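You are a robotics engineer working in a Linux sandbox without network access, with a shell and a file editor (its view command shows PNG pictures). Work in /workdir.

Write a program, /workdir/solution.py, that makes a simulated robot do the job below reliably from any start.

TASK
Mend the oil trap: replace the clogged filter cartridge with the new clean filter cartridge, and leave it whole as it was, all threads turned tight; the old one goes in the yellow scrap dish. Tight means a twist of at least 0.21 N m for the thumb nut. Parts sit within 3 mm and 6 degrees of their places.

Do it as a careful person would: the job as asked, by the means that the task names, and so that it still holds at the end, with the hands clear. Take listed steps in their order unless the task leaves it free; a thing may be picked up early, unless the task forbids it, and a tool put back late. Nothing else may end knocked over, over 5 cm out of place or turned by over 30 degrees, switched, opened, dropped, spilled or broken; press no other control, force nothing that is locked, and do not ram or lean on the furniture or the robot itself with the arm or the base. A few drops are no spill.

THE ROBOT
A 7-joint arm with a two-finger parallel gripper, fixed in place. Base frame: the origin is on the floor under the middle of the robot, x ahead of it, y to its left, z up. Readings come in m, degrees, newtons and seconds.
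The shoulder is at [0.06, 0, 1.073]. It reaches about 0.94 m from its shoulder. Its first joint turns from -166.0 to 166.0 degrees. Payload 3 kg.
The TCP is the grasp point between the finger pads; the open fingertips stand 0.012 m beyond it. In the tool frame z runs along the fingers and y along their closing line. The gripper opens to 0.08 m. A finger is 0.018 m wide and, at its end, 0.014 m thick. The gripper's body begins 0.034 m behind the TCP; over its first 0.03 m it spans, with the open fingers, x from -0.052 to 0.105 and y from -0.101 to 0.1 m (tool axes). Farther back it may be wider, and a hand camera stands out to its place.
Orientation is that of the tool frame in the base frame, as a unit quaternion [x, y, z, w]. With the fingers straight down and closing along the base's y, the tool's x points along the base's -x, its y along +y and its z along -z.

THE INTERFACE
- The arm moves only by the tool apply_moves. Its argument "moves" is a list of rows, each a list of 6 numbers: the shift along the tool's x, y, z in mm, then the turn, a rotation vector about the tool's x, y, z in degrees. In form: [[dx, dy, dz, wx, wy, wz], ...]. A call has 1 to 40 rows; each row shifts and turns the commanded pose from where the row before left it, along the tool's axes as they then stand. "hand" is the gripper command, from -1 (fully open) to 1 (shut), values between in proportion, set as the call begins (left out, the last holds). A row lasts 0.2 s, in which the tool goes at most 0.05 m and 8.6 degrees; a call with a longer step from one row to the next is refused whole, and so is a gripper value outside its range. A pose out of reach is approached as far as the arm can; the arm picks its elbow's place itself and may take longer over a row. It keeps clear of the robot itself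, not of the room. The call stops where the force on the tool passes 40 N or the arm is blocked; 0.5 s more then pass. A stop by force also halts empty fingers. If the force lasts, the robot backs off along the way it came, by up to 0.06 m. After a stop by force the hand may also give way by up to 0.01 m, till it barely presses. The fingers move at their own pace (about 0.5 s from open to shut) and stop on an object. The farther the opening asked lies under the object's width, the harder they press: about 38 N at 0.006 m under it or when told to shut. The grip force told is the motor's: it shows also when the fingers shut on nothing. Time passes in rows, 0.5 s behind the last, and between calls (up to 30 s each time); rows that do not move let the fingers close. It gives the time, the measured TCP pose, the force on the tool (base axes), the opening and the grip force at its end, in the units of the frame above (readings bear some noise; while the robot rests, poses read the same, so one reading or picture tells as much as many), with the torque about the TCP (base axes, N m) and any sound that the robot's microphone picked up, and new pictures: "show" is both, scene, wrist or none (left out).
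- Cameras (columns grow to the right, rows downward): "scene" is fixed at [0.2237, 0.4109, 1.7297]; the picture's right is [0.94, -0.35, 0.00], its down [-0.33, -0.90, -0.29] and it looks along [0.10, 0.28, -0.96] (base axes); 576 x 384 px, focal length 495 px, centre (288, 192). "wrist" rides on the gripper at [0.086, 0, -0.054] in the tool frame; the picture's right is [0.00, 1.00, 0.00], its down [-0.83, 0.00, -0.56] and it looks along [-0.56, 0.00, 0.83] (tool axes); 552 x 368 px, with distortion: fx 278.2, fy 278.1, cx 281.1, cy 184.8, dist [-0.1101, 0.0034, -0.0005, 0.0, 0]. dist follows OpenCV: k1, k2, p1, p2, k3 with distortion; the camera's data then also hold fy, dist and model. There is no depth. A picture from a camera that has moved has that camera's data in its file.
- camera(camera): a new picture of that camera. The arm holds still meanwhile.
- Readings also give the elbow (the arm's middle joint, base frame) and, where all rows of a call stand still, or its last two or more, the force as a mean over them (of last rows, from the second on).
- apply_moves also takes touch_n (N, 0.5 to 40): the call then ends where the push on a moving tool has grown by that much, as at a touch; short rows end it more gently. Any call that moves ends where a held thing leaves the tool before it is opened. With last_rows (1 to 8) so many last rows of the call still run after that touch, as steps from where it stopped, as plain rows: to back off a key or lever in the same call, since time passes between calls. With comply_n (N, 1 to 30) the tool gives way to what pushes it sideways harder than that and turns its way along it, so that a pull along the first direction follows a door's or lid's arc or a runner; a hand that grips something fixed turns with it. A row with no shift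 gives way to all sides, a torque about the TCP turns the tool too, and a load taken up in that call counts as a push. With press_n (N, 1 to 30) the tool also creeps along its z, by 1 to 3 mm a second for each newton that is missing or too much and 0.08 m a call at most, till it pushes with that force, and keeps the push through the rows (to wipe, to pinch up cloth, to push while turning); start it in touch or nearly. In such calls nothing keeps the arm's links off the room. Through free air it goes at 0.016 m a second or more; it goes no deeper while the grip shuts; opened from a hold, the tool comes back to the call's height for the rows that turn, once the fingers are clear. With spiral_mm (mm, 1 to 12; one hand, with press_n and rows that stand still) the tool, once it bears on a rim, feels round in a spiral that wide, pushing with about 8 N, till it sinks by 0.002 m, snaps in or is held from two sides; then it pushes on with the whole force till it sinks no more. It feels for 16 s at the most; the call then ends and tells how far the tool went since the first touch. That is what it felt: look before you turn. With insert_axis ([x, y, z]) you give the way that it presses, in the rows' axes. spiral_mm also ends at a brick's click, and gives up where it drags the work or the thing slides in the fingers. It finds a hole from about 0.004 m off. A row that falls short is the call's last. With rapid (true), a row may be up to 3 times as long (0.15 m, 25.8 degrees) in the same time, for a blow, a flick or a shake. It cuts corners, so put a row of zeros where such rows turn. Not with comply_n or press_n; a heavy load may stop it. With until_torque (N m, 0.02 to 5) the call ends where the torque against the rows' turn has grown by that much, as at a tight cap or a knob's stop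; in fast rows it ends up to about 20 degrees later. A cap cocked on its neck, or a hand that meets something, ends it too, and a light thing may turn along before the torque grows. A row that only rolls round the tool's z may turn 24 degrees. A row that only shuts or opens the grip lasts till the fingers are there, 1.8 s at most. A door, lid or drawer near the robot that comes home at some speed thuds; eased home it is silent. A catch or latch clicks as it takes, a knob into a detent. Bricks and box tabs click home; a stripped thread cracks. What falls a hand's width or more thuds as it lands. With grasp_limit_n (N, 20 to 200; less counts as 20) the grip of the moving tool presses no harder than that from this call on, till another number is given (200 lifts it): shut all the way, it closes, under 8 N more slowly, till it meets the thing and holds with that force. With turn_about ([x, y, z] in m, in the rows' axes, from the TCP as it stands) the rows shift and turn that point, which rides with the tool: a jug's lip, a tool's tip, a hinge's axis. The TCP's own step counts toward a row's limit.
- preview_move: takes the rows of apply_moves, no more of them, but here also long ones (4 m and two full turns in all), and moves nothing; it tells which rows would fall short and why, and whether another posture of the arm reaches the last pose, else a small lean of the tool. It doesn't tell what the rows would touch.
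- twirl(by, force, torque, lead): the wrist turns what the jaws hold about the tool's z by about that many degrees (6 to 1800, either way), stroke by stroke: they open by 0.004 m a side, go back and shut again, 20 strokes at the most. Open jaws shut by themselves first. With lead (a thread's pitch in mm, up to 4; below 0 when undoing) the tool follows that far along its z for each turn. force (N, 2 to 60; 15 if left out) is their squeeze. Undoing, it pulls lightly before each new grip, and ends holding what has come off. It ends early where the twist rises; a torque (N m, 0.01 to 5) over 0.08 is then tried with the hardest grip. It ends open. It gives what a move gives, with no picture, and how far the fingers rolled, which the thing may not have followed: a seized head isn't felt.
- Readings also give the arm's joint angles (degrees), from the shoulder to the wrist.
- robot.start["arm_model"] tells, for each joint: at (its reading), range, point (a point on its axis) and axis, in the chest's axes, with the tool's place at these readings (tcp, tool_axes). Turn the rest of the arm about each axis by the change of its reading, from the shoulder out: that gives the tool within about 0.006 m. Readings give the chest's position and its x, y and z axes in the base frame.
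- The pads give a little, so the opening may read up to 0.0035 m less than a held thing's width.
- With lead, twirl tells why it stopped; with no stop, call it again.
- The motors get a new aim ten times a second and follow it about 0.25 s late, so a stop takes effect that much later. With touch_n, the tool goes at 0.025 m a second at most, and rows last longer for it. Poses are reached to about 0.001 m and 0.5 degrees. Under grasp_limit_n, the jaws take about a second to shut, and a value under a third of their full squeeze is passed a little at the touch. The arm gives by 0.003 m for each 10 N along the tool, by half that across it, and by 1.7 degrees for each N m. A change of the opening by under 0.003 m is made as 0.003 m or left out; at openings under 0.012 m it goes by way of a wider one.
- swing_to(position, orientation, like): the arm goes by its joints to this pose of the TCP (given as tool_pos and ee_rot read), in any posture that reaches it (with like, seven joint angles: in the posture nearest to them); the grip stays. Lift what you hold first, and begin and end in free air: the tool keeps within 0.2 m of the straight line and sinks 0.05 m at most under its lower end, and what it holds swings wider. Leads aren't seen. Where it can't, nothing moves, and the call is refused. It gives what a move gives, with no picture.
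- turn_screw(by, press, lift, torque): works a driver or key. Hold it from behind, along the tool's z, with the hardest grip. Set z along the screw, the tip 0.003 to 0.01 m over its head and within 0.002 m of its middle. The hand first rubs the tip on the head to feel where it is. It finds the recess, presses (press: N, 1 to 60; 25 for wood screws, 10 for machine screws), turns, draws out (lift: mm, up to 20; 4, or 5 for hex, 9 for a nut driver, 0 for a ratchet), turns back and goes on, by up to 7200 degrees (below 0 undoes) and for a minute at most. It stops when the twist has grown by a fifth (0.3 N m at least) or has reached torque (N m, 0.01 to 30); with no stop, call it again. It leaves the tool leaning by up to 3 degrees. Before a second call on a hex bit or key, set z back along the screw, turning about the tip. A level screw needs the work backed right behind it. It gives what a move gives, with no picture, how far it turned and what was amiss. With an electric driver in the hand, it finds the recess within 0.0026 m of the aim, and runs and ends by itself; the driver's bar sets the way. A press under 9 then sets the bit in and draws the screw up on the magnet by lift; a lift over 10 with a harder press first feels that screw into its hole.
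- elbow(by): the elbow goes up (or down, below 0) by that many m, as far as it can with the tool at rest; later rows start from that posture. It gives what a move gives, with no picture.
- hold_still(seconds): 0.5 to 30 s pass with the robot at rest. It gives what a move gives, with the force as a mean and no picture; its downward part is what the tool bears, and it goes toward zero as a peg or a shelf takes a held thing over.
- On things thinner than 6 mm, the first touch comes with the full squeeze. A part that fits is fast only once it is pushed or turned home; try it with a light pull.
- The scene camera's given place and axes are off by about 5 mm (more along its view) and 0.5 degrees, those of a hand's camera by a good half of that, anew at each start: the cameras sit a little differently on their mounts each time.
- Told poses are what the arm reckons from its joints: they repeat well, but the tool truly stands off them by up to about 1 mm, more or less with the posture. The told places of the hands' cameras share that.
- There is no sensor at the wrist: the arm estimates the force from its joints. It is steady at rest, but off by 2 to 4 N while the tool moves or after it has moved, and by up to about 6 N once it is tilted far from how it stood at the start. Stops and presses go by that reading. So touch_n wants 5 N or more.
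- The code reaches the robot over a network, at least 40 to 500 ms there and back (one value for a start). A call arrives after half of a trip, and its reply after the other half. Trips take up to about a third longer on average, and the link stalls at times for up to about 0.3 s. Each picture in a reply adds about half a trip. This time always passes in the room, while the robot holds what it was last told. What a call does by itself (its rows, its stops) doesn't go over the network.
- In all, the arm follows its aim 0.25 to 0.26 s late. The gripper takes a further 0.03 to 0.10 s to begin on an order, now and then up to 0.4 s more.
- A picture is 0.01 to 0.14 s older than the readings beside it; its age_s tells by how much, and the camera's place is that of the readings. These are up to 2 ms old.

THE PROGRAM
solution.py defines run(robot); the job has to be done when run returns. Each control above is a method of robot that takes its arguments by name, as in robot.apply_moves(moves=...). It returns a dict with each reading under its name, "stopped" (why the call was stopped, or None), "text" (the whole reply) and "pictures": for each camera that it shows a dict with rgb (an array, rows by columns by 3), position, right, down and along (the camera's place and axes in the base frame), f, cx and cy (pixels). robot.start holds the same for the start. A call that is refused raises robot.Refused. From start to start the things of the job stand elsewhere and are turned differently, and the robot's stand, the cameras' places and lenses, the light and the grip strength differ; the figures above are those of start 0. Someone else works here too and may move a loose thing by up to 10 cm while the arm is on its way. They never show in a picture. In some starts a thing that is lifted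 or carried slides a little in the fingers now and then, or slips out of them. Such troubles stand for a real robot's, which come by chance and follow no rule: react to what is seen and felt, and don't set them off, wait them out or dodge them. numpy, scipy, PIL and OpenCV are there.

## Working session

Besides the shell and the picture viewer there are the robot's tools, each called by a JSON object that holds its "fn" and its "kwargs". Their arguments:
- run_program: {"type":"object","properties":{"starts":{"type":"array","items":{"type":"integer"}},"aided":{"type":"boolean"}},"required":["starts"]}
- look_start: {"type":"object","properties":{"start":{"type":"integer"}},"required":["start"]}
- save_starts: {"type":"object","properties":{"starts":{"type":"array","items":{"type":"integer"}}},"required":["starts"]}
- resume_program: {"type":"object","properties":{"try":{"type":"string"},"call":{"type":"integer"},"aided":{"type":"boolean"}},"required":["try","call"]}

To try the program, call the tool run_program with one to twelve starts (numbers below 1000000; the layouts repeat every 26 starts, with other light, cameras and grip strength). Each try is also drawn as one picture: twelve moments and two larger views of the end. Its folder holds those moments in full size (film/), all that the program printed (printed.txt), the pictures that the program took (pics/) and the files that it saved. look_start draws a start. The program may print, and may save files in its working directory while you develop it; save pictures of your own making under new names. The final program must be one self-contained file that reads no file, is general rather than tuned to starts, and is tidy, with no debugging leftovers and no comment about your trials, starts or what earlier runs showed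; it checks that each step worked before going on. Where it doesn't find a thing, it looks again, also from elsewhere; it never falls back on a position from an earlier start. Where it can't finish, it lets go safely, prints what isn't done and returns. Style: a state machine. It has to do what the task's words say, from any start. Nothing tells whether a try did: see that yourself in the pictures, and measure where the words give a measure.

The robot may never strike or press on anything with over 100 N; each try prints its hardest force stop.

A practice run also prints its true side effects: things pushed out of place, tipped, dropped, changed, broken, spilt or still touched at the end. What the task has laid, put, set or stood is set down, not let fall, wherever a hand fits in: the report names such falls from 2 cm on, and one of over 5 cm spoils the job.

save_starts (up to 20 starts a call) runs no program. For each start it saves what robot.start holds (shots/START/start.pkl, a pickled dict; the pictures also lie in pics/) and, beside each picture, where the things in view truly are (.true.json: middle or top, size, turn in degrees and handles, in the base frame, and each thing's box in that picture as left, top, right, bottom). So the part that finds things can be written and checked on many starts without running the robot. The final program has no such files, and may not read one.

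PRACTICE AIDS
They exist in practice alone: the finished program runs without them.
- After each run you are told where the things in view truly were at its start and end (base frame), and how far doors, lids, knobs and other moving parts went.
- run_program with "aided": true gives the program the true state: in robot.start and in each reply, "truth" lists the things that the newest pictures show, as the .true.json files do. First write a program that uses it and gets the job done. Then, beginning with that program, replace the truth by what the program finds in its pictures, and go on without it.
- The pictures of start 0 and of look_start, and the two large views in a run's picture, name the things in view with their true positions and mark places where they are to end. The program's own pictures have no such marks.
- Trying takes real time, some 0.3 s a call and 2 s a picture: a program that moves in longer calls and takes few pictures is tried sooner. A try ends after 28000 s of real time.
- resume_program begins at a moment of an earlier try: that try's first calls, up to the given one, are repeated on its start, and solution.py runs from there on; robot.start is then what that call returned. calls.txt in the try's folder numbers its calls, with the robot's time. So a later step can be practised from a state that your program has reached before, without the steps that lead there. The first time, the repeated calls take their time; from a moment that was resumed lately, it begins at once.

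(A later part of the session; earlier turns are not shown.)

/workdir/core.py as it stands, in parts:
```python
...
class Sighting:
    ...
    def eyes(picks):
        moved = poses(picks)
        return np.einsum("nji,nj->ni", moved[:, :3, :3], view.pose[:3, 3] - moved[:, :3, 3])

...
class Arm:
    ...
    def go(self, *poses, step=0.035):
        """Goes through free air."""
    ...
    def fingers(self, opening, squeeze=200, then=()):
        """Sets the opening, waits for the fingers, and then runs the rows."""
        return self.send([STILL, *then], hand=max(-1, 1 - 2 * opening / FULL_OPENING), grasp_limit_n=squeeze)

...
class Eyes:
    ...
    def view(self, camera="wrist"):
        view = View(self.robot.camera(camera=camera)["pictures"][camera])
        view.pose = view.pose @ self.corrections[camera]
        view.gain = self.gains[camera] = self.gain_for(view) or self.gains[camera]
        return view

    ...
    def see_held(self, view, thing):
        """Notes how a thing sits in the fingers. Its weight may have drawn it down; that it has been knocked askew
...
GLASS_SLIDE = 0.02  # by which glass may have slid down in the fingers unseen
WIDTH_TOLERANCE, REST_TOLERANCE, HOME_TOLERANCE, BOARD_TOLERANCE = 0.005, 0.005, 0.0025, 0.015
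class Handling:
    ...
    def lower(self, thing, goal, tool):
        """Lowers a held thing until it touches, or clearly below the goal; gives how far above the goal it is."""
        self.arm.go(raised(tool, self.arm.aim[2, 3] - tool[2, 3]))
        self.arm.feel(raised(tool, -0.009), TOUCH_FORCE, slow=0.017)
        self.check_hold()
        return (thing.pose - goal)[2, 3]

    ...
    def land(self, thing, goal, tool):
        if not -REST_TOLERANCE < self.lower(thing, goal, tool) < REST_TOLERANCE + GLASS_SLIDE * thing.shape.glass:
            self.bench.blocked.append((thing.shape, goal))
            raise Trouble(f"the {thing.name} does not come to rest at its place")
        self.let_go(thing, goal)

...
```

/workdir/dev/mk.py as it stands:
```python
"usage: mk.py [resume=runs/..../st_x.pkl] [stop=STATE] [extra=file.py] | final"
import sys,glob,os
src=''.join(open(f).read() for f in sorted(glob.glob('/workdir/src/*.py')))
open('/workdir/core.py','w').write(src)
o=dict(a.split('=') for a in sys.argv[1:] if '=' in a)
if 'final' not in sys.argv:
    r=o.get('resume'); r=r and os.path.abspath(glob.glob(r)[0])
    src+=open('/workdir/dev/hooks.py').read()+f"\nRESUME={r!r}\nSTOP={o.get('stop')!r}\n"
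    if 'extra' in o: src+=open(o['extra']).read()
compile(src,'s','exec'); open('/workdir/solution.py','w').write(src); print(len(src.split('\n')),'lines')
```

```bash
cd /workdir && W=230 dev/lg 101_start516 18 40 all; for s in 542 574 548 557 579 539; do echo == $s; W=200 dev/lg 101_start$s 19 31 all | grep -E "touch_n|TRUE|see_held|lower"; done; cat /tmp/n1.txt; sed -n '/def see_held/,/^    def /p' src/g_eyes.py
```

```text
[18 42] . apply 1 [ 1. 0.3 -0.9 0.1 0. 0. ] {} -> [612.6 678.8 897.6] F [1.8, -1.4, -3.2] w 0.0519
[19 48] . apply 27 [82.5 0. 98.4 0.1 0. -0. ] {'touch_n': 11} -> [612.3 679.4 767.7] F [0.8, -1.1, -1.2] w 0.0519
[21 49] . apply 1 [0. 0. 0. 0. 0. 0.] {'hand': 1.0, gl: 25} -> [612.5 679.4 768. ] F [0.8, -0.9, -1.2] w 0.0379
[21 49] clasp clean cartridge w 0.0379 err [0.4 0.5 0. ] tool-err [-0.4 -0.3 0.4] local [25.7 -0.1 30.6]
[22 54] . apply 5 [ -9.6 0. -11.5 0. 0. 0. ] {'touch_n': 11} -> [612. 679.5 782.7] F [1.0, -0.3, -3.7] w 0.0379
[23 60] . apply 28 [ 98.7 11.2 -83.3 -22.4 0.2 -26.8] {'touch_n': 11} -> [607.3 547.5 782.8] F [1.4, 0.0, -2.7] w 0.0379
[24 60] see_held clean cartridge None [1.25, 1.09, 1.09] err [ 0.1 -0.2 0.2] tilt 0.6/0 tool-err [ 0.1 0. -0.3] local [25.3 0. 30.5]
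[25 61] !! TRUE clean cartridge in hand [ 9.7 -0.1 11.4 -0.2] [0.607, 0.548, 0.753] 0 -94.0
[25 61] . apply 1 [ 0. -0.2 -0. -0.2 -0.5 0. ] {} -> [607.2 547.6 782.6] F [1.4, -0.5, -2.9] w 0.0379
[26 63] . apply 14 [15.7 -0.2 18.5 -0.1 -0. 0. ] {'touch_n': 7} -> [607.3 547.5 782.6] F [1.1, -0.9, -2.1] w 0.0371 ["stopped in row 3: the force on the tool changed by as much as was asked; the commanded pose now lies on the row'
[26 63] lower clean cartridge above 15.0 err [-0. -0.1 15. ] tilt 0.1/0 tool-err [ -9.6 0.1 -11.5] local [25.3 0. 30.5]
[26 63] PRINT Trying to stand the clean cartridge within reach: the clean cartridge does not come to rest at its place.
[26 63] ===== RECOVER
[27 69] . apply 27 [-80.9 0.3 -95.3 -0. 0. -0. ] {'touch_n': 22} -> [607.6 547. 908. ] F [1.7, -0.5, -2.1] w 0.0371
[27 69] ===== READY_CARTRIDGE
[28 72] . apply 7 [-58.9 226.9 51.1 2.7 -0.1 3.3] {} -> [367.8 546. 908.2] F [1.9, -0.4, -1.8] w 0.0371
[29 73] . apply 1 [-0.9 -0.1 1.5 0.2 0.2 0.4] {} -> [367.5 547.9 907. ] F [1.4, -0.4, -1.4] w 0.0371
[30 73] see_held clean cartridge None [0.34, 0.99] err [-0.4 0.8 3.9] tilt 0.1/0 tool-err [-3.2 0.2 -2.4] local [32.1 0.4 39.8]
[31 77] !! TRUE clean cartridge in hand [ 2.2 -0.2 2.1 -0.1] [0.328, 0.548, 0.89] 0 -95.0
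[31 77] . apply 5 [-15.8 37.8 -1.8 -2. 0.1 -2.3] {} -> [328.7 547.3 919.1] F [0.4, -0.9, -2.3] w 0.0371
[32 77] see_held clean cartridge None [0.93, 1.0] err [-0.6 0.7 3.3] tilt 0.1/0 tool-err [-2.8 0.4 -1.9] local [31.5 0.6 39.9]
[33 79] . apply 1 [ 0.5 0.2 -0.4 0. -0.2 -0.1] {} -> [328.6 546.8 919.1] F [0.8, 0.8, -2.2] w 0.0371
[34 86] . apply 39 [ 96.8 -0.4 113.6 0. -0.1 -0. ] {'touch_n': 7} -> [328. 545.5 782.6] F [0.0, 0.8, -2.0] w 0.0371 ["stopped in row 34: the force on the tool changed by as much as was asked; the commanded pose now lies on the row
[34 86] lower clean cartridge above 3.8 err [-1.3 0.9 3.8] tilt 0.1/0 tool-err [-3.5 0.9 -2. ] local [31.5 0.6 39.9]
[35 87] . apply 1 [0. 0. 0. 0. 0. 0.] {'hand': -0.3, gl: 200} -> [328. 545.5 782.6] F [0.3, 0.9, -2.5] w 0.0521
[36 90] . apply 7 [-74.6 0.4 -87.9 0. 0. 0. ] {} -> [328.6 544.6 897.3] F [-0.4, -0.5, -0.7] w 0.0521
[37 90] spot clean cartridge 1.51 [1.51] err [-0.3 0.4 -0. ]
[37 90] let_go clean cartridge err [-0.3 0.4 -0. ]
[37 90] ===== BRING_TRAP_NEAR
[37 90] PRINT calls 37 sim 90s real 166s cpu 24s
== 542
[21 60] . apply 5 [ -9.6 0. -11.5 0. 0. 0. ] {'touch_n': 11} -> [611.8 679. 783.2] F [-1.6, -0.8, -1.4] w 0.038
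[22 68] . apply 40 [ 28.9 -183.9 -24.4 44.9 -0.2 53.8] {'touch_n': 11} -> [612.8 478.2 783.5] F [-1.1, 1.5, 0.3] w 0.038
[23 69] . apply 1 [0. 0. 0. 0. 0. 0.] {'touch_n': 11} -> [612.9 478.2 783.6] F [-1.1, 1.4, 0.3] w 0.038
[24 69] see_held clean cartridge None [1.08, 1.19, 1.19] err [-0.2 0.2 0.5] tool-err [-0.1 0.1 -0.6] local [25.1 0.4 31.3]
[26 74] . apply 16 [20.5 0.1 25. 0.1 -0. 0. ] {'touch_n': 7} -> [612.7 478.5 760.2] F [0.7, -0.2, 0.8] w 0.038 ["stopped in row 13: the force on the tool changed by as much as was asked; the commanded
[26 74] lower clean cartridge above 0.1 err [0.6 0.5 0.1] tool-err [-0.3 0.7 0.1] local [25.1 0.4 31.3]
== 574
[21 51] . apply 5 [ -7.5 -0. -13. -0. 0. 0. ] {'touch_n': 11} -> [504.1 744.3 783.6] F [-0.4, -0.7, -2.7] w 0.0376
[22 58] . apply 34 [119.2 59.7 -69.4 -35.2 -0.1 -60.6] {'touch_n': 11} -> [489.3 584.4 784.2] F [0.4, 0.3, -1.1] w 0.0376
[23 58] see_held clean cartridge None [0.86, 1.13, 1.13] err [-0.9 0.8 -0.5] tilt 0.5/1 tool-err [-0.8 -0.1 1. ] local [18.5 0.1 37.4]
[25 62] . apply 14 [11.6 0.1 20.2 0.1 0.1 0. ] {'touch_n': 7} -> [491. 584.2 769.3] F [-0.8, -1.8, 0.6] w 0.0376 ["stopped in row 11: the force on the tool changed by as much as was asked; the command
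[25 62] lower clean cartridge above -0.4 err [-1.2 0.8 -0.4] tilt 0.2/0 tool-err [-1. 0. 1.] local [18.5 0.1 37.4]
== 548
[19 53] . apply 24 [56.9 -0.2 98.6 0.1 0. 0. ] {'touch_n': 11} -> [505.5 745.1 768.5] F [-5.2, -0.3, 0.6] w 0.052
[22 59] . apply 5 [ -7.5 -0. -13. 0. 0. 0. ] {'touch_n': 11} -> [505.5 745.2 783.1] F [-4.0, 0.9, -1.3] w 0.0376
[23 67] . apply 36 [ 118.7 -103.8 -68.5 0. 0. 0.1] {'touch_n': 11} -> [568.2 584.4 784.6] F [-4.0, -1.4, -0.9] w 0.0376
[24 67] see_held clean cartridge None [1.12, 1.09, 1.09] err [ 0.4 0.4 -0. ] tilt 0.6/0 tool-err [-0.4 -0.3 0.2] local [19.2 0.1 35.8]
[26 71] . apply 14 [11.9 0.2 21.7 -0. 0.1 -0.2] {'touch_n': 7} -> [569. 583.5 768.7] F [-5.8, 0.5, 2.7] w 0.0376 ["stopped in row 10: the force on the tool changed by as much as was asked; the command
[26 71] lower clean cartridge above 0.1 err [0.1 0.4 0.1] tilt 0.2/0 tool-err [-0.4 0. 0.1] local [19.2 0.1 35.8]
== 557
[21 55] . apply 5 [ -7.5 0. -13. 0. 0. 0. ] {'touch_n': 11} -> [707.6 581.1 784. ] F [0.3, 1.0, -1.1] w 0.0381
[22 62] !! TRUE clean cartridge in hand [ 5.2 -0.6 14.8 0.9] [0.588, 0.488, 0.753] 1 -76.0
[22 62] . apply 32 [ 93. 95.2 -54. -35.1 0. -60.5] {'touch_n': 11} -> [589.1 484.6 785.2] F [0.6, 1.9, 2.8] w 0.0363
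[23 62] see_held clean cartridge None [1.09, 0.33, 0.94] err [ 0.7 -2.2 1.1] tilt 0.3/1 tool-err [ 1.4 0.4 -2.1] local [26.8 -0.3 49.2]
[24 64] !! TRUE clean cartridge in hand [-1.5 -0.4 2.2 0.7] [0.588, 0.488, 0.753] 1 -76.0
[25 66] . apply 8 [ 5.3 -0.1 8.4 -0.1 0.1 -0. ] {'touch_n': 7} -> [589.7 484.1 784.7] F [1.4, 0.9, 0.8] w 0.0363 ["stopped in row 5: the force on the tool changed by as much as was asked; the commande
[25 66] lower clean cartridge above 0.6 err [ 0.3 -2.1 0.6] tilt 0.5/0 tool-err [ 1.4 0.7 -1.5] local [26.8 -0.3 49.2]
== 579
[21 56] . apply 5 [ -5.1 -0. -14.1 0. 0. 0. ] {'touch_n': 11} -> [526.8 695.4 784.1] F [1.1, -3.0, 0.6] w 0.0378
[22 62] . apply 24 [ 27.9 -106. -10.1 11.9 0. 32.9] {'touch_n': 11} -> [563.1 589.6 784.4] F [-0.2, -2.8, 0.9] w 0.0378
[23 62] see_held clean cartridge None [1.1, 1.13, 1.13] err [-0.4 0.4 0.1] tilt 1.0/1 tool-err [ 0.2 0.5 -0.2] local [13.1 0.7 39.2]
[25 66] . apply 14 [ 7.7 0.3 22.8 0. 0.1 -0. ] {'touch_n': 7} -> [563. 588.6 769.7] F [-1.4, -3.5, 0.9] w 0.0378 ["stopped in row 11: the force on the tool changed by as much as was asked; the command
[25 66] lower clean cartridge above 0.4 err [0.3 0.2 0.4] tilt 0.2/1 tool-err [-0.5 0.1 -0.2] local [13.1 0.7 39.2]
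== 539
[21 62] . apply 5 [ -7.5 0. -13. -0. 0. -0. ] {'touch_n': 11} -> [537.7 716.3 784.9] F [-2.4, -0.3, -1.7] w 0.0377
[22 69] . apply 32 [130.2 -30.5 -74.4 -0. -0. -0. ] {'touch_n': 11} -> [545.2 563.1 784.2] F [-0.4, -1.2, -1.3] w 0.0377
[23 69] see_held clean cartridge None [1.22, 1.15, 1.15] err [-0.7 0.9 -0.5] tilt 0.1/0 tool-err [-0.4 0.8 0.9] local [20.2 -0.1 36.6]
[25 74] . apply 14 [11.6 0.3 20.4 0. -0. 0. ] {'touch_n': 7} -> [544. 562.3 769.4] F [0.5, -1.6, 2.9] w 0.0377 ["stopped in row 11: the force on the tool changed by as much as was asked; the commanded
[25 74] lower clean cartridge above -0.3 err [-0.9 1.1 -0.3] tilt 0.2/0 tool-err [-0.6 1.1 0.8] local [20.2 -0.1 36.6]
0 0 c815 s759 d787 90>0>0>0>0>0>0>sssss ok 36s
1 1 c535 s710 d765 0>0>0>0>0>sssss ok 77s
2 2 c868 s699 d791 L(731,728,158)>0>0>0>0>0>sssss ok 40s
3 3 c702 s622 d696 0>0>0>0>0>sssss ok 22s
4 4 c837 s856 d801 L(690,728,149)>T80>0>0>0>0>0>sssssT80> ok 17s
5 5 c733 s812 d723 T31>0>0>0>0>0>sssssT31> ok 14s
6 6 c624 s788 d570 0>0>0>0>0>sssss ok 15s
    def see_held(self, view, thing):
        """Notes how a thing sits in the fingers. Its weight may have drawn it down; that it has been knocked askew
        is believed only where nothing else fits."""
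        if thing.shape.glass:
            return
        tool, spread = self.arm.pose, (0.0005, 0.0005, 0.0015, 0.3, 0.5, 0.3)
        sunk = np.outer(np.arange(-0.002, 0.018, 0.001), -tool[2, :3] * (1, 0, 1))
        askew = np.array([*product(np.arange(-0.012, 0.0121, 0.001), [0], np.arange(-0.006, 0.018, 0.001))])
        support, pose = self.best(view, thing, [thing.pose], spread, tool[:3, :3])
        for shifts, angles, least in ((sunk, [0], FOUND), (askew, range(-24, 25, 2), SURE)):
            if shifts is sunk or support < SURE:
                stances = [tool @ frame(axes=turn("y", angle)) @ thing.local for angle in angles]
                starts = likeliest(view, thing.shape, shifts @ tool[:3, :3].T, stances, 3, 0.002)
                other_support, other_pose = self.best(view, thing, starts, spread, tool[:3, :3])
                if other_support > max(least, support + 0.08):
                    support, pose = other_support, other_pose
        if support >= FOUND:
            thing.put(pose, self.arm)

    def see_seated(self, view, part):
```

View /workdir/runs/101_start542/film.png

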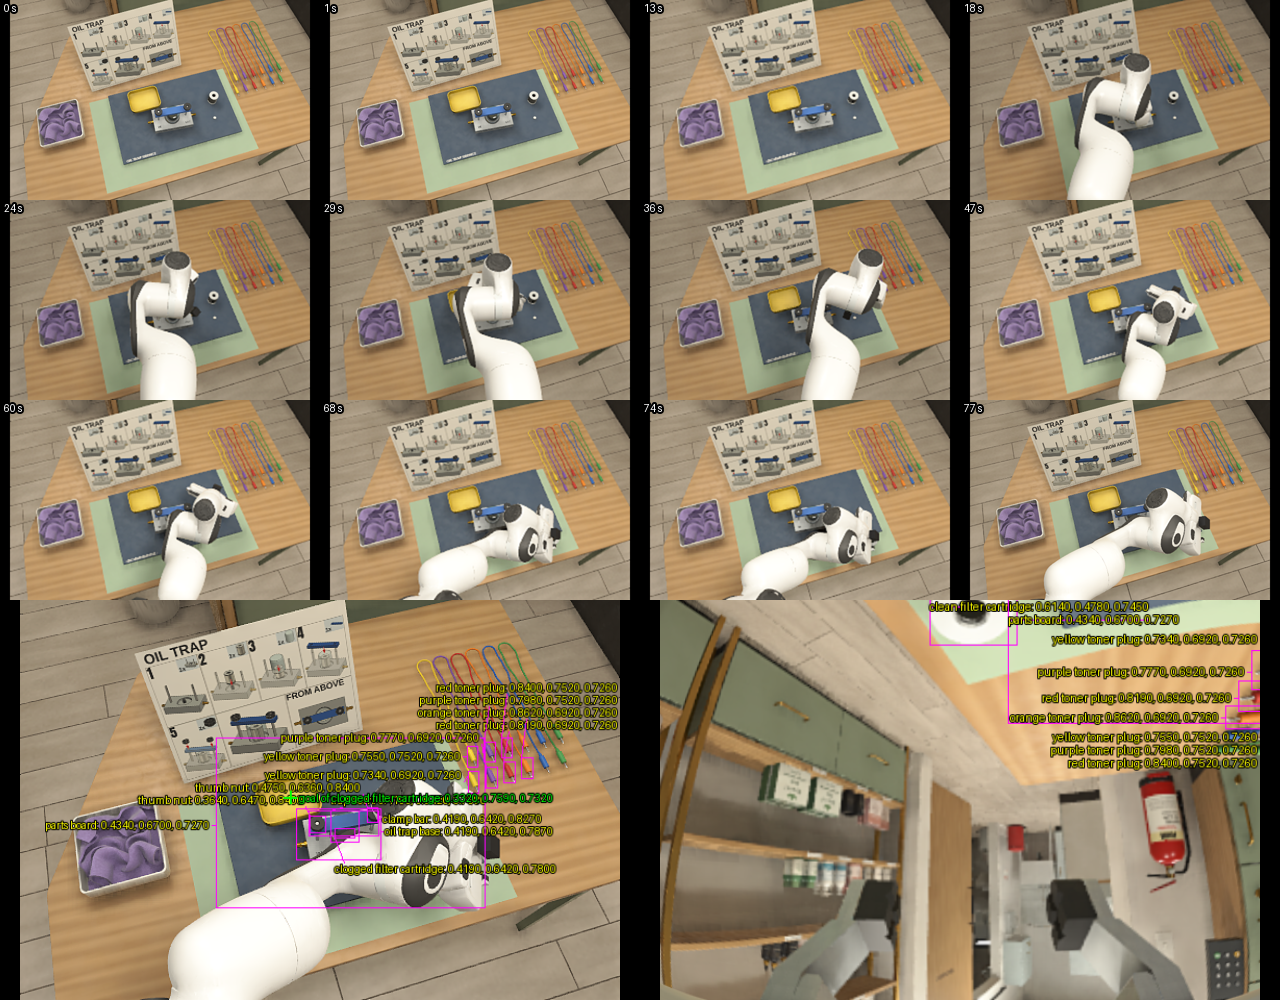

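```bash
cd /workdir && cat > /tmp/e.py <<'E'
import sys; sys.path.insert(0,'dev'); from ed import *
sub('h_hand','''        if not -REST_TOLERANCE < self.lower(thing, goal, tool) < REST_TOLERANCE + GLASS_SLIDE * thing.shape.glass:
''','''        """Lowers a thing on to its place and lets go. If it touches early, it may have slid in the fingers."""
        if self.lower(thing, goal, tool) > REST_TOLERANCE:
            self.eyes.see_held(self.eyes.view(), thing)
        if not -REST_TOLERANCE < (thing.pose - goal)[2, 3] < REST_TOLERANCE + GLASS_SLIDE * thing.shape.glass:
''')
E
python3 /tmp/e.py
cp -r src /tmp/src_102; python3 dev/mk.py
```

```text
2599 lines
```

{"fn": "run_program", "kwargs": {"starts": [584,585,586,587,588,589,590,591,592,593,594,595], "aided": true}}

```text
start 584: the program ran to its end; ended at 845 s after 430 calls; force stops 0; side effects: none; picture: runs/102_start584/film.png
truly, at the start (base frame, m): oil trap base middle [0.783, 0.106, 0.787], turned -42.0 degrees; clean filter cartridge middle [0.764, -0.022, 0.753], turned 145.0 degrees; trap bowl middle [0.783, 0.106, 0.788], turned -42.0 degrees; clamp bar middle [0.783, 0.106, 0.827], turned -42.0 degrees; thumb nut middle [0.742, 0.144, 0.84], turned -42.0 degrees; thumb nut middle [0.825, 0.069, 0.84], turned -42.0 degrees; clogged filter cartridge middle [0.783, 0.106, 0.78], turned -42.0 degrees; yellow scrap dish top [0.603, 0.283, 0.732], turned -110.0 degrees
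truly, at the end (base frame, m): oil trap base middle [0.783, 0.106, 0.787], turned -43.0 degrees; clean filter cartridge middle [0.783, 0.106, 0.78], turned 114.0 degrees; trap bowl middle [0.783, 0.106, 0.788], turned -103.0 degrees; clamp bar middle [0.783, 0.106, 0.827], turned -43.0 degrees; thumb nut middle [0.742, 0.144, 0.84], turned 71.0 degrees; thumb nut middle [0.824, 0.068, 0.84], turned -178.0 degrees; clogged filter cartridge middle [0.603, 0.284, 0.757], turned -23.0 degrees; yellow scrap dish top [0.603, 0.284, 0.732], turned -110.0 degrees; parts board middle [0.639, 0.164, 0.727], turned -45.0 degrees; scrap dish middle [0.603, 0.284, 0.74], turned -110.0 degrees; yellow toner plug middle [0.867, -0.03, 0.726], turned 135.0 degrees; yellow toner plug middle [0.925, -0.003, 0.726], turned 135.0 degrees; purple toner plug middle [0.897, -0.06, 0.726], turned 135.0 degrees; oil trap leaflet middle [0.854, 0.398, 0.853], turned -43.0 degrees; purple toner plug middle [0.955, -0.033, 0.726], turned 135.0 degrees; red toner plug middle [0.927, -0.09, 0.726], turned 135.0 degrees
The oil trap is mended, and the clogged cartridge is in the scrap dish.
calls 430 sim 844s real 1024s cpu 50s

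start 585: the program ran to its end; ended at 917 s after 404 calls; force stops 0; side effects: none; picture: runs/102_start585/film.png
truly, at the start (base frame, m): oil trap base middle [0.456, 0.605, 0.787], turned -7.0 degrees; clean filter cartridge middle [0.607, 0.562, 0.753], turned 125.0 degrees; trap bowl middle [0.456, 0.605, 0.788], turned -7.0 degrees; clamp bar middle [0.456, 0.605, 0.827], turned -7.0 degrees; thumb nut middle [0.4, 0.613, 0.84], turned -7.0 degrees; thumb nut middle [0.512, 0.598, 0.84], turned -7.0 degrees; clogged filter cartridge middle [0.456, 0.605, 0.78], turned -7.0 degrees; yellow scrap dish top [0.251, 0.696, 0.732], turned -4.0 degrees; purple face towel middle [-0.026, 0.7, 0.743], its own corners [[-0.104, 0.628, 0.728], [0.053, 0.622, 0.739], [0.045, 0.764, 0.753], [-0.082, 0.716, 0.763]], 29% lying open; white towel dish middle [-0.025, 0.7, 0.74], turned 0.0 degrees
truly, at the end (base frame, m): oil trap base middle [0.455, 0.604, 0.787], turned -9.0 degrees; clean filter cartridge middle [0.455, 0.604, 0.78], turned 153.0 degrees; trap bowl middle [0.455, 0.603, 0.788], turned -79.0 degrees; clamp bar middle [0.456, 0.604, 0.827], turned -9.0 degrees; thumb nut middle [0.4, 0.613, 0.84], turned 179.0 degrees; thumb nut middle [0.51, 0.595, 0.84], turned -93.0 degrees; clogged filter cartridge middle [0.25, 0.696, 0.757], turned 10.0 degrees; yellow scrap dish top [0.251, 0.696, 0.732], turned -4.0 degrees; parts board middle [0.435, 0.602, 0.727], turned -4.0 degrees; scrap dish middle [0.251, 0.696, 0.74], turned -4.0 degrees; oil trap leaflet middle [0.398, 0.921, 0.853], turned 3.0 degrees; yellow toner plug middle [0.734, 0.642, 0.726], turned -180.0 degrees
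The oil trap is mended, and the clogged cartridge is in the scrap dish.
calls 404 sim 916s real 1059s cpu 48s

start 586: the program ran to its end; ended at 791 s after 443 calls; force stops 0; side effects: none; picture: runs/102_start586/film.png
truly, at the start (base frame, m): oil trap base middle [0.289, 0.762, 0.787], turned 25.0 degrees; clean filter cartridge middle [0.465, 0.68, 0.753], turned 125.0 degrees; trap bowl middle [0.289, 0.762, 0.788], turned 25.0 degrees; clamp bar middle [0.289, 0.762, 0.827], turned 25.0 degrees; thumb nut middle [0.238, 0.738, 0.84], turned 25.0 degrees; thumb nut middle [0.34, 0.785, 0.84], turned 25.0 degrees; clogged filter cartridge middle [0.289, 0.762, 0.78], turned 25.0 degrees; yellow scrap dish top [0.07, 0.785, 0.732], turned 0.0 degrees; parts board middle [0.26, 0.705, 0.727], turned 0.0 degrees; scrap dish middle [0.07, 0.785, 0.74], turned 0.0 degrees
truly, at the end (base frame, m): oil trap base middle [0.289, 0.762, 0.787], turned 25.0 degrees; clean filter cartridge middle [0.289, 0.762, 0.78], turned 84.0 degrees; trap bowl middle [0.289, 0.761, 0.788], turned -6.0 degrees; clamp bar middle [0.289, 0.762, 0.827], turned 25.0 degrees; thumb nut middle [0.238, 0.738, 0.84], turned 91.0 degrees; thumb nut middle [0.339, 0.785, 0.84], turned -33.0 degrees; clogged filter cartridge middle [0.069, 0.784, 0.757], turned 25.0 degrees; yellow scrap dish top [0.07, 0.785, 0.732], turned 0.0 degrees; parts board middle [0.26, 0.705, 0.727], turned 0.0 degrees; scrap dish middle [0.07, 0.785, 0.74], turned 0.0 degrees; oil trap leaflet middle [0.261, 1.017, 0.853], turned 4.0 degrees; yellow toner plug middle [0.584, 0.742, 0.726], turned -180.0 degrees
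Trying to take off the clamp bar: the clamp bar does not come off.
The oil trap is mended, and the clogged cartridge is in the scrap dish.
calls 443 sim 791s real 1028s cpu 48s

start 587: the program ran to its end; ended at 786 s after 402 calls; force stops 0; side effects: none; picture: runs/102_start587/film.png
truly, at the start (base frame, m): oil trap base middle [0.358, 0.683, 0.787], turned -14.0 degrees; clean filter cartridge middle [0.287, 0.541, 0.753], turned -119.0 degrees; trap bowl middle [0.358, 0.683, 0.788], turned -14.0 degrees; clamp bar middle [0.358, 0.683, 0.827], turned -14.0 degrees; thumb nut middle [0.304, 0.697, 0.84], turned -14.0 degrees; thumb nut middle [0.412, 0.669, 0.84], turned -14.0 degrees; clogged filter cartridge middle [0.358, 0.683, 0.78], turned -14.0 degrees; yellow scrap dish top [0.158, 0.685, 0.732], turned 171.0 degrees; purple face towel middle [-0.176, 0.7, 0.743], its own corners [[-0.254, 0.628, 0.728], [-0.097, 0.622, 0.739], [-0.105, 0.764, 0.753], [-0.232, 0.716, 0.763]], 29% lying open; white towel dish middle [-0.175, 0.7, 0.74], turned 0.0 degrees
truly, at the end (base frame, m): oil trap base middle [0.358, 0.682, 0.787], turned -16.0 degrees; clean filter cartridge middle [0.358, 0.682, 0.78], turned -81.0 degrees; trap bowl middle [0.358, 0.682, 0.788], turned 72.0 degrees; clamp bar middle [0.358, 0.683, 0.827], turned -16.0 degrees; thumb nut middle [0.304, 0.698, 0.84], turned -163.0 degrees; thumb nut middle [0.412, 0.667, 0.84], turned -156.0 degrees; clogged filter cartridge middle [0.157, 0.684, 0.757], turned 0.0 degrees; yellow scrap dish top [0.158, 0.685, 0.732], turned 171.0 degrees; parts board middle [0.262, 0.613, 0.727], turned -2.0 degrees; scrap dish middle [0.158, 0.685, 0.74], turned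 171.0 degrees; oil trap leaflet middle [0.272, 0.932, 0.853], turned 4.0 degrees; yellow toner plug middle [0.584, 0.642, 0.726], turned -180.0 degrees; yellow toner plug middle [0.605, 0.702, 0.726], turned -180.0 degrees; purple toner plug middle [0.627, 0.642, 0.726], turned -180.0 degrees; purple toner plug middle [0.648, 0.702, 0.726], turned -180.0 degrees
The oil trap is mended, and the clogged cartridge is in the scrap dish.
calls 402 sim 785s real 981s cpu 51s

start 588: the program ran to its end; ended at 762 s after 392 calls; force stops 0; side effects: none; picture: runs/102_start588/film.png
truly, at the start (base frame, m): oil trap base middle [0.271, 0.58, 0.787], turned 6.0 degrees; clean filter cartridge middle [0.487, 0.657, 0.753], turned -83.0 degrees; trap bowl middle [0.271, 0.58, 0.788], turned 6.0 degrees; clamp bar middle [0.271, 0.58, 0.827], turned 6.0 degrees; thumb nut middle [0.216, 0.574, 0.84], turned 6.0 degrees; thumb nut middle [0.327, 0.586, 0.84], turned 6.0 degrees; clogged filter cartridge middle [0.271, 0.58, 0.78], turned 6.0 degrees; yellow scrap dish top [0.129, 0.736, 0.732], turned -1.0 degrees; scrap dish middle [0.129, 0.736, 0.74], turned -1.0 degrees; parts board middle [0.318, 0.652, 0.727], turned -1.0 degrees
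truly, at the end (base frame, m): oil trap base middle [0.272, 0.58, 0.787], turned 5.0 degrees; clean filter cartridge middle [0.272, 0.581, 0.78], turned -142.0 degrees; trap bowl middle [0.272, 0.581, 0.788], turned -86.0 degrees; clamp bar middle [0.272, 0.581, 0.827], turned 5.0 degrees; thumb nut middle [0.216, 0.575, 0.84], turned -157.0 degrees; thumb nut middle [0.328, 0.586, 0.84], turned 8.0 degrees; clogged filter cartridge middle [0.129, 0.735, 0.757], turned 21.0 degrees; yellow scrap dish top [0.129, 0.736, 0.732], turned -1.0 degrees; parts board middle [0.318, 0.653, 0.727], turned -1.0 degrees; scrap dish middle [0.129, 0.736, 0.74], turned -1.0 degrees
The oil trap is mended, and the clogged cartridge is in the scrap dish.
calls 392 sim 761s real 957s cpu 47s

start 589: the program ran to its end; ended at 806 s after 429 calls; force stops 0; side effects: none; picture: runs/102_start589/film.png
truly, at the start (base frame, m): oil trap base middle [0.339, 0.714, 0.787], turned 27.0 degrees; clean filter cartridge middle [0.588, 0.585, 0.753], turned 166.0 degrees; trap bowl middle [0.339, 0.714, 0.788], turned 27.0 degrees; clamp bar middle [0.339, 0.714, 0.827], turned 27.0 degrees; thumb nut middle [0.289, 0.688, 0.84], turned 27.0 degrees; thumb nut middle [0.389, 0.739, 0.84], turned 27.0 degrees; clogged filter cartridge middle [0.339, 0.714, 0.78], turned 27.0 degrees; yellow scrap dish top [0.144, 0.722, 0.732], turned 4.0 degrees
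truly, at the end (base frame, m): oil trap base middle [0.338, 0.714, 0.787], turned 27.0 degrees; clean filter cartridge middle [0.338, 0.714, 0.78], turned -117.0 degrees; trap bowl middle [0.337, 0.714, 0.788], turned 58.0 degrees; clamp bar middle [0.337, 0.714, 0.827], turned 28.0 degrees; thumb nut middle [0.288, 0.689, 0.84], turned -131.0 degrees; thumb nut middle [0.388, 0.74, 0.84], turned -97.0 degrees; clogged filter cartridge middle [0.144, 0.723, 0.757], turned 18.0 degrees; yellow scrap dish top [0.144, 0.722, 0.732], turned 4.0 degrees; parts board middle [0.339, 0.656, 0.727], turned 4.0 degrees; scrap dish middle [0.144, 0.722, 0.74], turned 4.0 degrees; oil trap leaflet middle [0.348, 0.978, 0.853], turned 3.0 degrees
The oil trap is mended, and the clogged cartridge is in the scrap dish.
calls 429 sim 805s real 1008s cpu 46s

start 590: the program ran to its end; ended at 874 s after 418 calls; force stops 0; side effects: none; picture: runs/102_start590/film.png
truly, at the start (base frame, m): oil trap base middle [0.241, 0.7, 0.787], turned -29.0 degrees; clean filter cartridge middle [0.485, 0.679, 0.753], turned -95.0 degrees; trap bowl middle [0.241, 0.7, 0.788], turned -29.0 degrees; clamp bar middle [0.241, 0.7, 0.827], turned -29.0 degrees; thumb nut middle [0.192, 0.728, 0.84], turned -29.0 degrees; thumb nut middle [0.29, 0.673, 0.84], turned -29.0 degrees; clogged filter cartridge middle [0.241, 0.7, 0.78], turned -29.0 degrees; yellow scrap dish top [0.069, 0.846, 0.732], turned -2.0 degrees
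truly, at the end (base frame, m): oil trap base middle [0.24, 0.698, 0.787], turned -29.0 degrees; clean filter cartridge middle [0.24, 0.698, 0.78], turned -5.0 degrees; trap bowl middle [0.24, 0.698, 0.788], turned -29.0 degrees; clamp bar middle [0.241, 0.698, 0.827], turned -29.0 degrees; thumb nut middle [0.191, 0.726, 0.84], turned 153.0 degrees; thumb nut middle [0.289, 0.671, 0.84], turned -127.0 degrees; clogged filter cartridge middle [0.07, 0.827, 0.757], turned -45.0 degrees; yellow scrap dish top [0.07, 0.846, 0.732], turned -2.0 degrees; parts board middle [0.257, 0.759, 0.727], turned -2.0 degrees; scrap dish middle [0.07, 0.846, 0.74], turned -2.0 degrees
The oil trap is mended, and the clogged cartridge is in the scrap dish.
calls 418 sim 873s real 1050s cpu 51s

start 591: the program ran to its end; ended at 932 s after 422 calls; force stops 0; side effects: none; picture: runs/102_start591/film.png
truly, at the start (base frame, m): oil trap base middle [0.353, 0.68, 0.787], turned 37.0 degrees; clean filter cartridge middle [0.538, 0.717, 0.753], turned -4.0 degrees; trap bowl middle [0.353, 0.68, 0.788], turned 37.0 degrees; clamp bar middle [0.353, 0.68, 0.827], turned 37.0 degrees; thumb nut middle [0.309, 0.646, 0.84], turned 37.0 degrees; thumb nut middle [0.398, 0.713, 0.84], turned 37.0 degrees; clogged filter cartridge middle [0.353, 0.68, 0.78], turned 37.0 degrees; yellow scrap dish top [0.163, 0.798, 0.732], turned -4.0 degrees
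truly, at the end (base frame, m): oil trap base middle [0.355, 0.676, 0.787], turned 34.0 degrees; clean filter cartridge middle [0.355, 0.676, 0.78], turned 48.0 degrees; trap bowl middle [0.355, 0.676, 0.788], turned 94.0 degrees; clamp bar middle [0.356, 0.676, 0.827], turned 34.0 degrees; thumb nut middle [0.309, 0.645, 0.84], turned 17.0 degrees; thumb nut middle [0.401, 0.707, 0.84], turned -98.0 degrees; clogged filter cartridge middle [0.16, 0.788, 0.757], turned -95.0 degrees; yellow scrap dish top [0.163, 0.798, 0.732], turned -4.0 degrees; parts board middle [0.346, 0.705, 0.727], turned -4.0 degrees; scrap dish middle [0.163, 0.798, 0.74], turned -4.0 degrees; oil trap leaflet middle [0.317, 1.002, 0.853], turned 4.0 degrees
The oil trap is mended, and the clogged cartridge is in the scrap dish.
calls 422 sim 930s real 1066s cpu 49s

start 592: the program ran to its end; ended at 818 s after 428 calls; force stops 0; side effects: none; picture: runs/102_start592/film.png
truly, at the start (base frame, m): oil trap base middle [0.457, 0.666, 0.787], turned 14.0 degrees; clean filter cartridge middle [0.555, 0.537, 0.753], turned 138.0 degrees; trap bowl middle [0.457, 0.666, 0.788], turned 14.0 degrees; clamp bar middle [0.457, 0.666, 0.827], turned 14.0 degrees; thumb nut middle [0.403, 0.652, 0.84], turned 14.0 degrees; thumb nut middle [0.512, 0.679, 0.84], turned 14.0 degrees; clogged filter cartridge middle [0.457, 0.666, 0.78], turned 14.0 degrees; yellow scrap dish top [0.229, 0.599, 0.732], turned -146.0 degrees; scrap dish middle [0.229, 0.599, 0.74], turned -146.0 degrees; parts board middle [0.31, 0.605, 0.727], turned 0.0 degrees
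truly, at the end (base frame, m): oil trap base middle [0.457, 0.666, 0.787], turned 14.0 degrees; clean filter cartridge middle [0.457, 0.666, 0.78], turned -161.0 degrees; trap bowl middle [0.457, 0.666, 0.788], turned 45.0 degrees; clamp bar middle [0.457, 0.666, 0.827], turned 14.0 degrees; thumb nut middle [0.403, 0.652, 0.84], turned -139.0 degrees; thumb nut middle [0.511, 0.679, 0.84], turned -108.0 degrees; clogged filter cartridge middle [0.229, 0.599, 0.757], turned 30.0 degrees; yellow scrap dish top [0.229, 0.599, 0.732], turned -146.0 degrees; parts board middle [0.31, 0.605, 0.727], turned 0.0 degrees; scrap dish middle [0.229, 0.599, 0.74], turned -146.0 degrees; yellow toner plug middle [0.634, 0.642, 0.726], turned -180.0 degrees; yellow toner plug middle [0.656, 0.702, 0.726], turned 180.0 degrees; purple toner plug middle [0.677, 0.642, 0.726], turned -180.0 degrees; purple toner plug middle [0.698, 0.702, 0.726], turned 180.0 degrees; red toner plug middle [0.719, 0.642, 0.726], turned -180.0 degrees; oil trap leaflet middle [0.233, 0.936, 0.853], turned 17.0 degrees
The oil trap is mended, and the clogged cartridge is in the scrap dish.
calls 428 sim 817s real 1019s cpu 49s

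start 593: the program ran to its end; ended at 809 s after 407 calls; force stops 0; side effects: none; picture: runs/102_start593/film.png
truly, at the start (base frame, m): oil trap base middle [0.403, 0.566, 0.787], turned 14.0 degrees; clean filter cartridge middle [0.279, 0.454, 0.753], turned 54.0 degrees; trap bowl middle [0.403, 0.566, 0.788], turned 14.0 degrees; clamp bar middle [0.403, 0.566, 0.827], turned 14.0 degrees; thumb nut middle [0.349, 0.552, 0.84], turned 14.0 degrees; thumb nut middle [0.457, 0.579, 0.84], turned 14.0 degrees; clogged filter cartridge middle [0.403, 0.566, 0.78], turned 14.0 degrees; yellow scrap dish top [0.145, 0.456, 0.732], turned -16.0 degrees; parts board middle [0.276, 0.502, 0.727], turned 4.0 degrees; scrap dish middle [0.145, 0.456, 0.74], turned -16.0 degrees; oil trap leaflet middle [0.149, 0.803, 0.853], turned 4.0 degrees; yellow toner plug middle [0.584, 0.542, 0.726], turned -180.0 degrees
truly, at the end (base frame, m): oil trap base middle [0.404, 0.564, 0.787], turned 12.0 degrees; clean filter cartridge middle [0.404, 0.564, 0.78], turned 5.0 degrees; trap bowl middle [0.404, 0.563, 0.788], turned -54.0 degrees; clamp bar middle [0.404, 0.564, 0.827], turned 12.0 degrees; thumb nut middle [0.35, 0.552, 0.84], turned -177.0 degrees; thumb nut middle [0.459, 0.576, 0.841], turned 131.0 degrees; clogged filter cartridge middle [0.145, 0.455, 0.757], turned 34.0 degrees; yellow scrap dish top [0.145, 0.456, 0.732], turned -16.0 degrees; parts board middle [0.276, 0.502, 0.727], turned 4.0 degrees; scrap dish middle [0.145, 0.456, 0.74], turned -16.0 degrees; yellow toner plug middle [0.584, 0.542, 0.726], turned -180.0 degrees; yellow toner plug middle [0.605, 0.602, 0.726], turned -180.0 degrees; purple toner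 plug middle [0.627, 0.542, 0.726], turned -180.0 degrees; purple toner plug middle [0.648, 0.602, 0.726], turned -180.0 degrees; oil trap leaflet middle [0.149, 0.803, 0.853], turned 4.0 degrees; red toner plug middle [0.669, 0.542, 0.726], turned -180.0 degrees
The oil trap is mended, and the clogged cartridge is in the scrap dish.
calls 407 sim 808s real 994s cpu 56s

start 594: the program ran to its end; ended at 263 s after 85 calls; force stops 0; side effects: trap filter is still touched; picture: runs/102_start594/film.png
truly, at the start (base frame, m): oil trap base middle [0.42, 0.642, 0.787], turned -5.0 degrees; clean filter cartridge middle [0.612, 0.68, 0.753], turned -132.0 degrees; trap bowl middle [0.42, 0.642, 0.788], turned -5.0 degrees; clamp bar middle [0.419, 0.642, 0.827], turned -5.0 degrees; thumb nut middle [0.364, 0.647, 0.84], turned -5.0 degrees; thumb nut middle [0.475, 0.636, 0.84], turned -5.0 degrees; clogged filter cartridge middle [0.42, 0.642, 0.78], turned -5.0 degrees; yellow scrap dish top [0.332, 0.759, 0.732], turned -90.0 degrees
truly, at the end (base frame, m): oil trap base middle [0.419, 0.642, 0.787], turned -5.0 degrees; clean filter cartridge middle [0.313, 0.491, 1.025], turned 122.0 degrees; trap bowl middle [0.419, 0.642, 0.788], turned -5.0 degrees; clamp bar middle [0.419, 0.642, 0.827], turned -5.0 degrees; thumb nut middle [0.364, 0.647, 0.84], turned -5.0 degrees; thumb nut middle [0.475, 0.636, 0.84], turned -5.0 degrees; clogged filter cartridge middle [0.419, 0.642, 0.78], turned -5.0 degrees; yellow scrap dish top [0.332, 0.759, 0.732], turned -90.0 degrees; parts board middle [0.434, 0.671, 0.727], turned 0.0 degrees; scrap dish middle [0.332, 0.759, 0.74], turned -90.0 degrees
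Trying to stand the clean cartridge within reach: the clean cartridge does not come to rest at its place.
Trying to stand the clean cartridge within reach: the clean cartridge does not come to rest at its place.
Trying to stand the clean cartridge within reach: the clean cartridge does not come to rest at its place.
Trying to stand the clean cartridge within reach: the clean cartridge does not come to rest at its place.
Trying to stand the clean cartridge within reach: the clean cartridge does not come to rest at its place.
Trying to stand the clean cartridge within reach: the clean cartridge does not come to rest at its place.
Trying to stand the clean cartridge within reach: the clean cartridge does not come to rest at its place.
Trying to stand the clean cartridge within reach: the clean cartridge does not come to rest at its place.
Not done: stand the clean cartridge within reach; bring the trap within reach; take off the thumb nuts; take off the clamp bar; take off the bowl; put the clogged cartridge in the scrap dish; fit the clean cartridge; gather the fallen parts; fit the bowl; fit the clamp bar; screw on the thumb nuts; tighten the thumb nuts; put the trap back; put the board back; check the work.
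calls 85 sim 263s real 385s cpu 52s

start 595: the program ran to its end; ended at 773 s after 399 calls; force stops 0; side effects: none; picture: runs/102_start595/film.png
truly, at the start (base frame, m): oil trap base middle [0.379, 0.703, 0.787], turned -3.0 degrees; clean filter cartridge middle [0.477, 0.56, 0.753], turned -130.0 degrees; trap bowl middle [0.379, 0.703, 0.788], turned -3.0 degrees; clamp bar middle [0.379, 0.703, 0.827], turned -3.0 degrees; thumb nut middle [0.323, 0.706, 0.84], turned -3.0 degrees; thumb nut middle [0.435, 0.7, 0.84], turned -3.0 degrees; clogged filter cartridge middle [0.379, 0.703, 0.78], turned -3.0 degrees; yellow scrap dish top [0.186, 0.7, 0.732], turned -1.0 degrees; purple face towel middle [-0.076, 0.7, 0.743], its own corners [[-0.154, 0.628, 0.728], [0.003, 0.622, 0.739], [-0.005, 0.764, 0.753], [-0.132, 0.716, 0.763]], 29% lying open; white towel dish middle [-0.075, 0.7, 0.74], turned 0.0 degrees
truly, at the end (base frame, m): oil trap base middle [0.403, 0.671, 0.787], turned 10.0 degrees; clean filter cartridge middle [0.403, 0.671, 0.78], turned -74.0 degrees; trap bowl middle [0.404, 0.671, 0.788], turned 41.0 degrees; clamp bar middle [0.403, 0.671, 0.827], turned 10.0 degrees; thumb nut middle [0.348, 0.662, 0.84], turned -166.0 degrees; thumb nut middle [0.459, 0.681, 0.84], turned -80.0 degrees; clogged filter cartridge middle [0.188, 0.7, 0.757], turned 11.0 degrees; yellow scrap dish top [0.186, 0.701, 0.732], turned -1.0 degrees; parts board middle [0.375, 0.617, 0.727], turned -1.0 degrees; scrap dish middle [0.186, 0.701, 0.74], turned -1.0 degrees; oil trap leaflet middle [0.283, 0.924, 0.853], turned -7.0 degrees; yellow toner plug middle [0.684, 0.642, 0.726], turned -180.0 degrees
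The oil trap is mended, and the clogged cartridge is in the scrap dish.
calls 399 sim 771s real 993s cpu 52s
```

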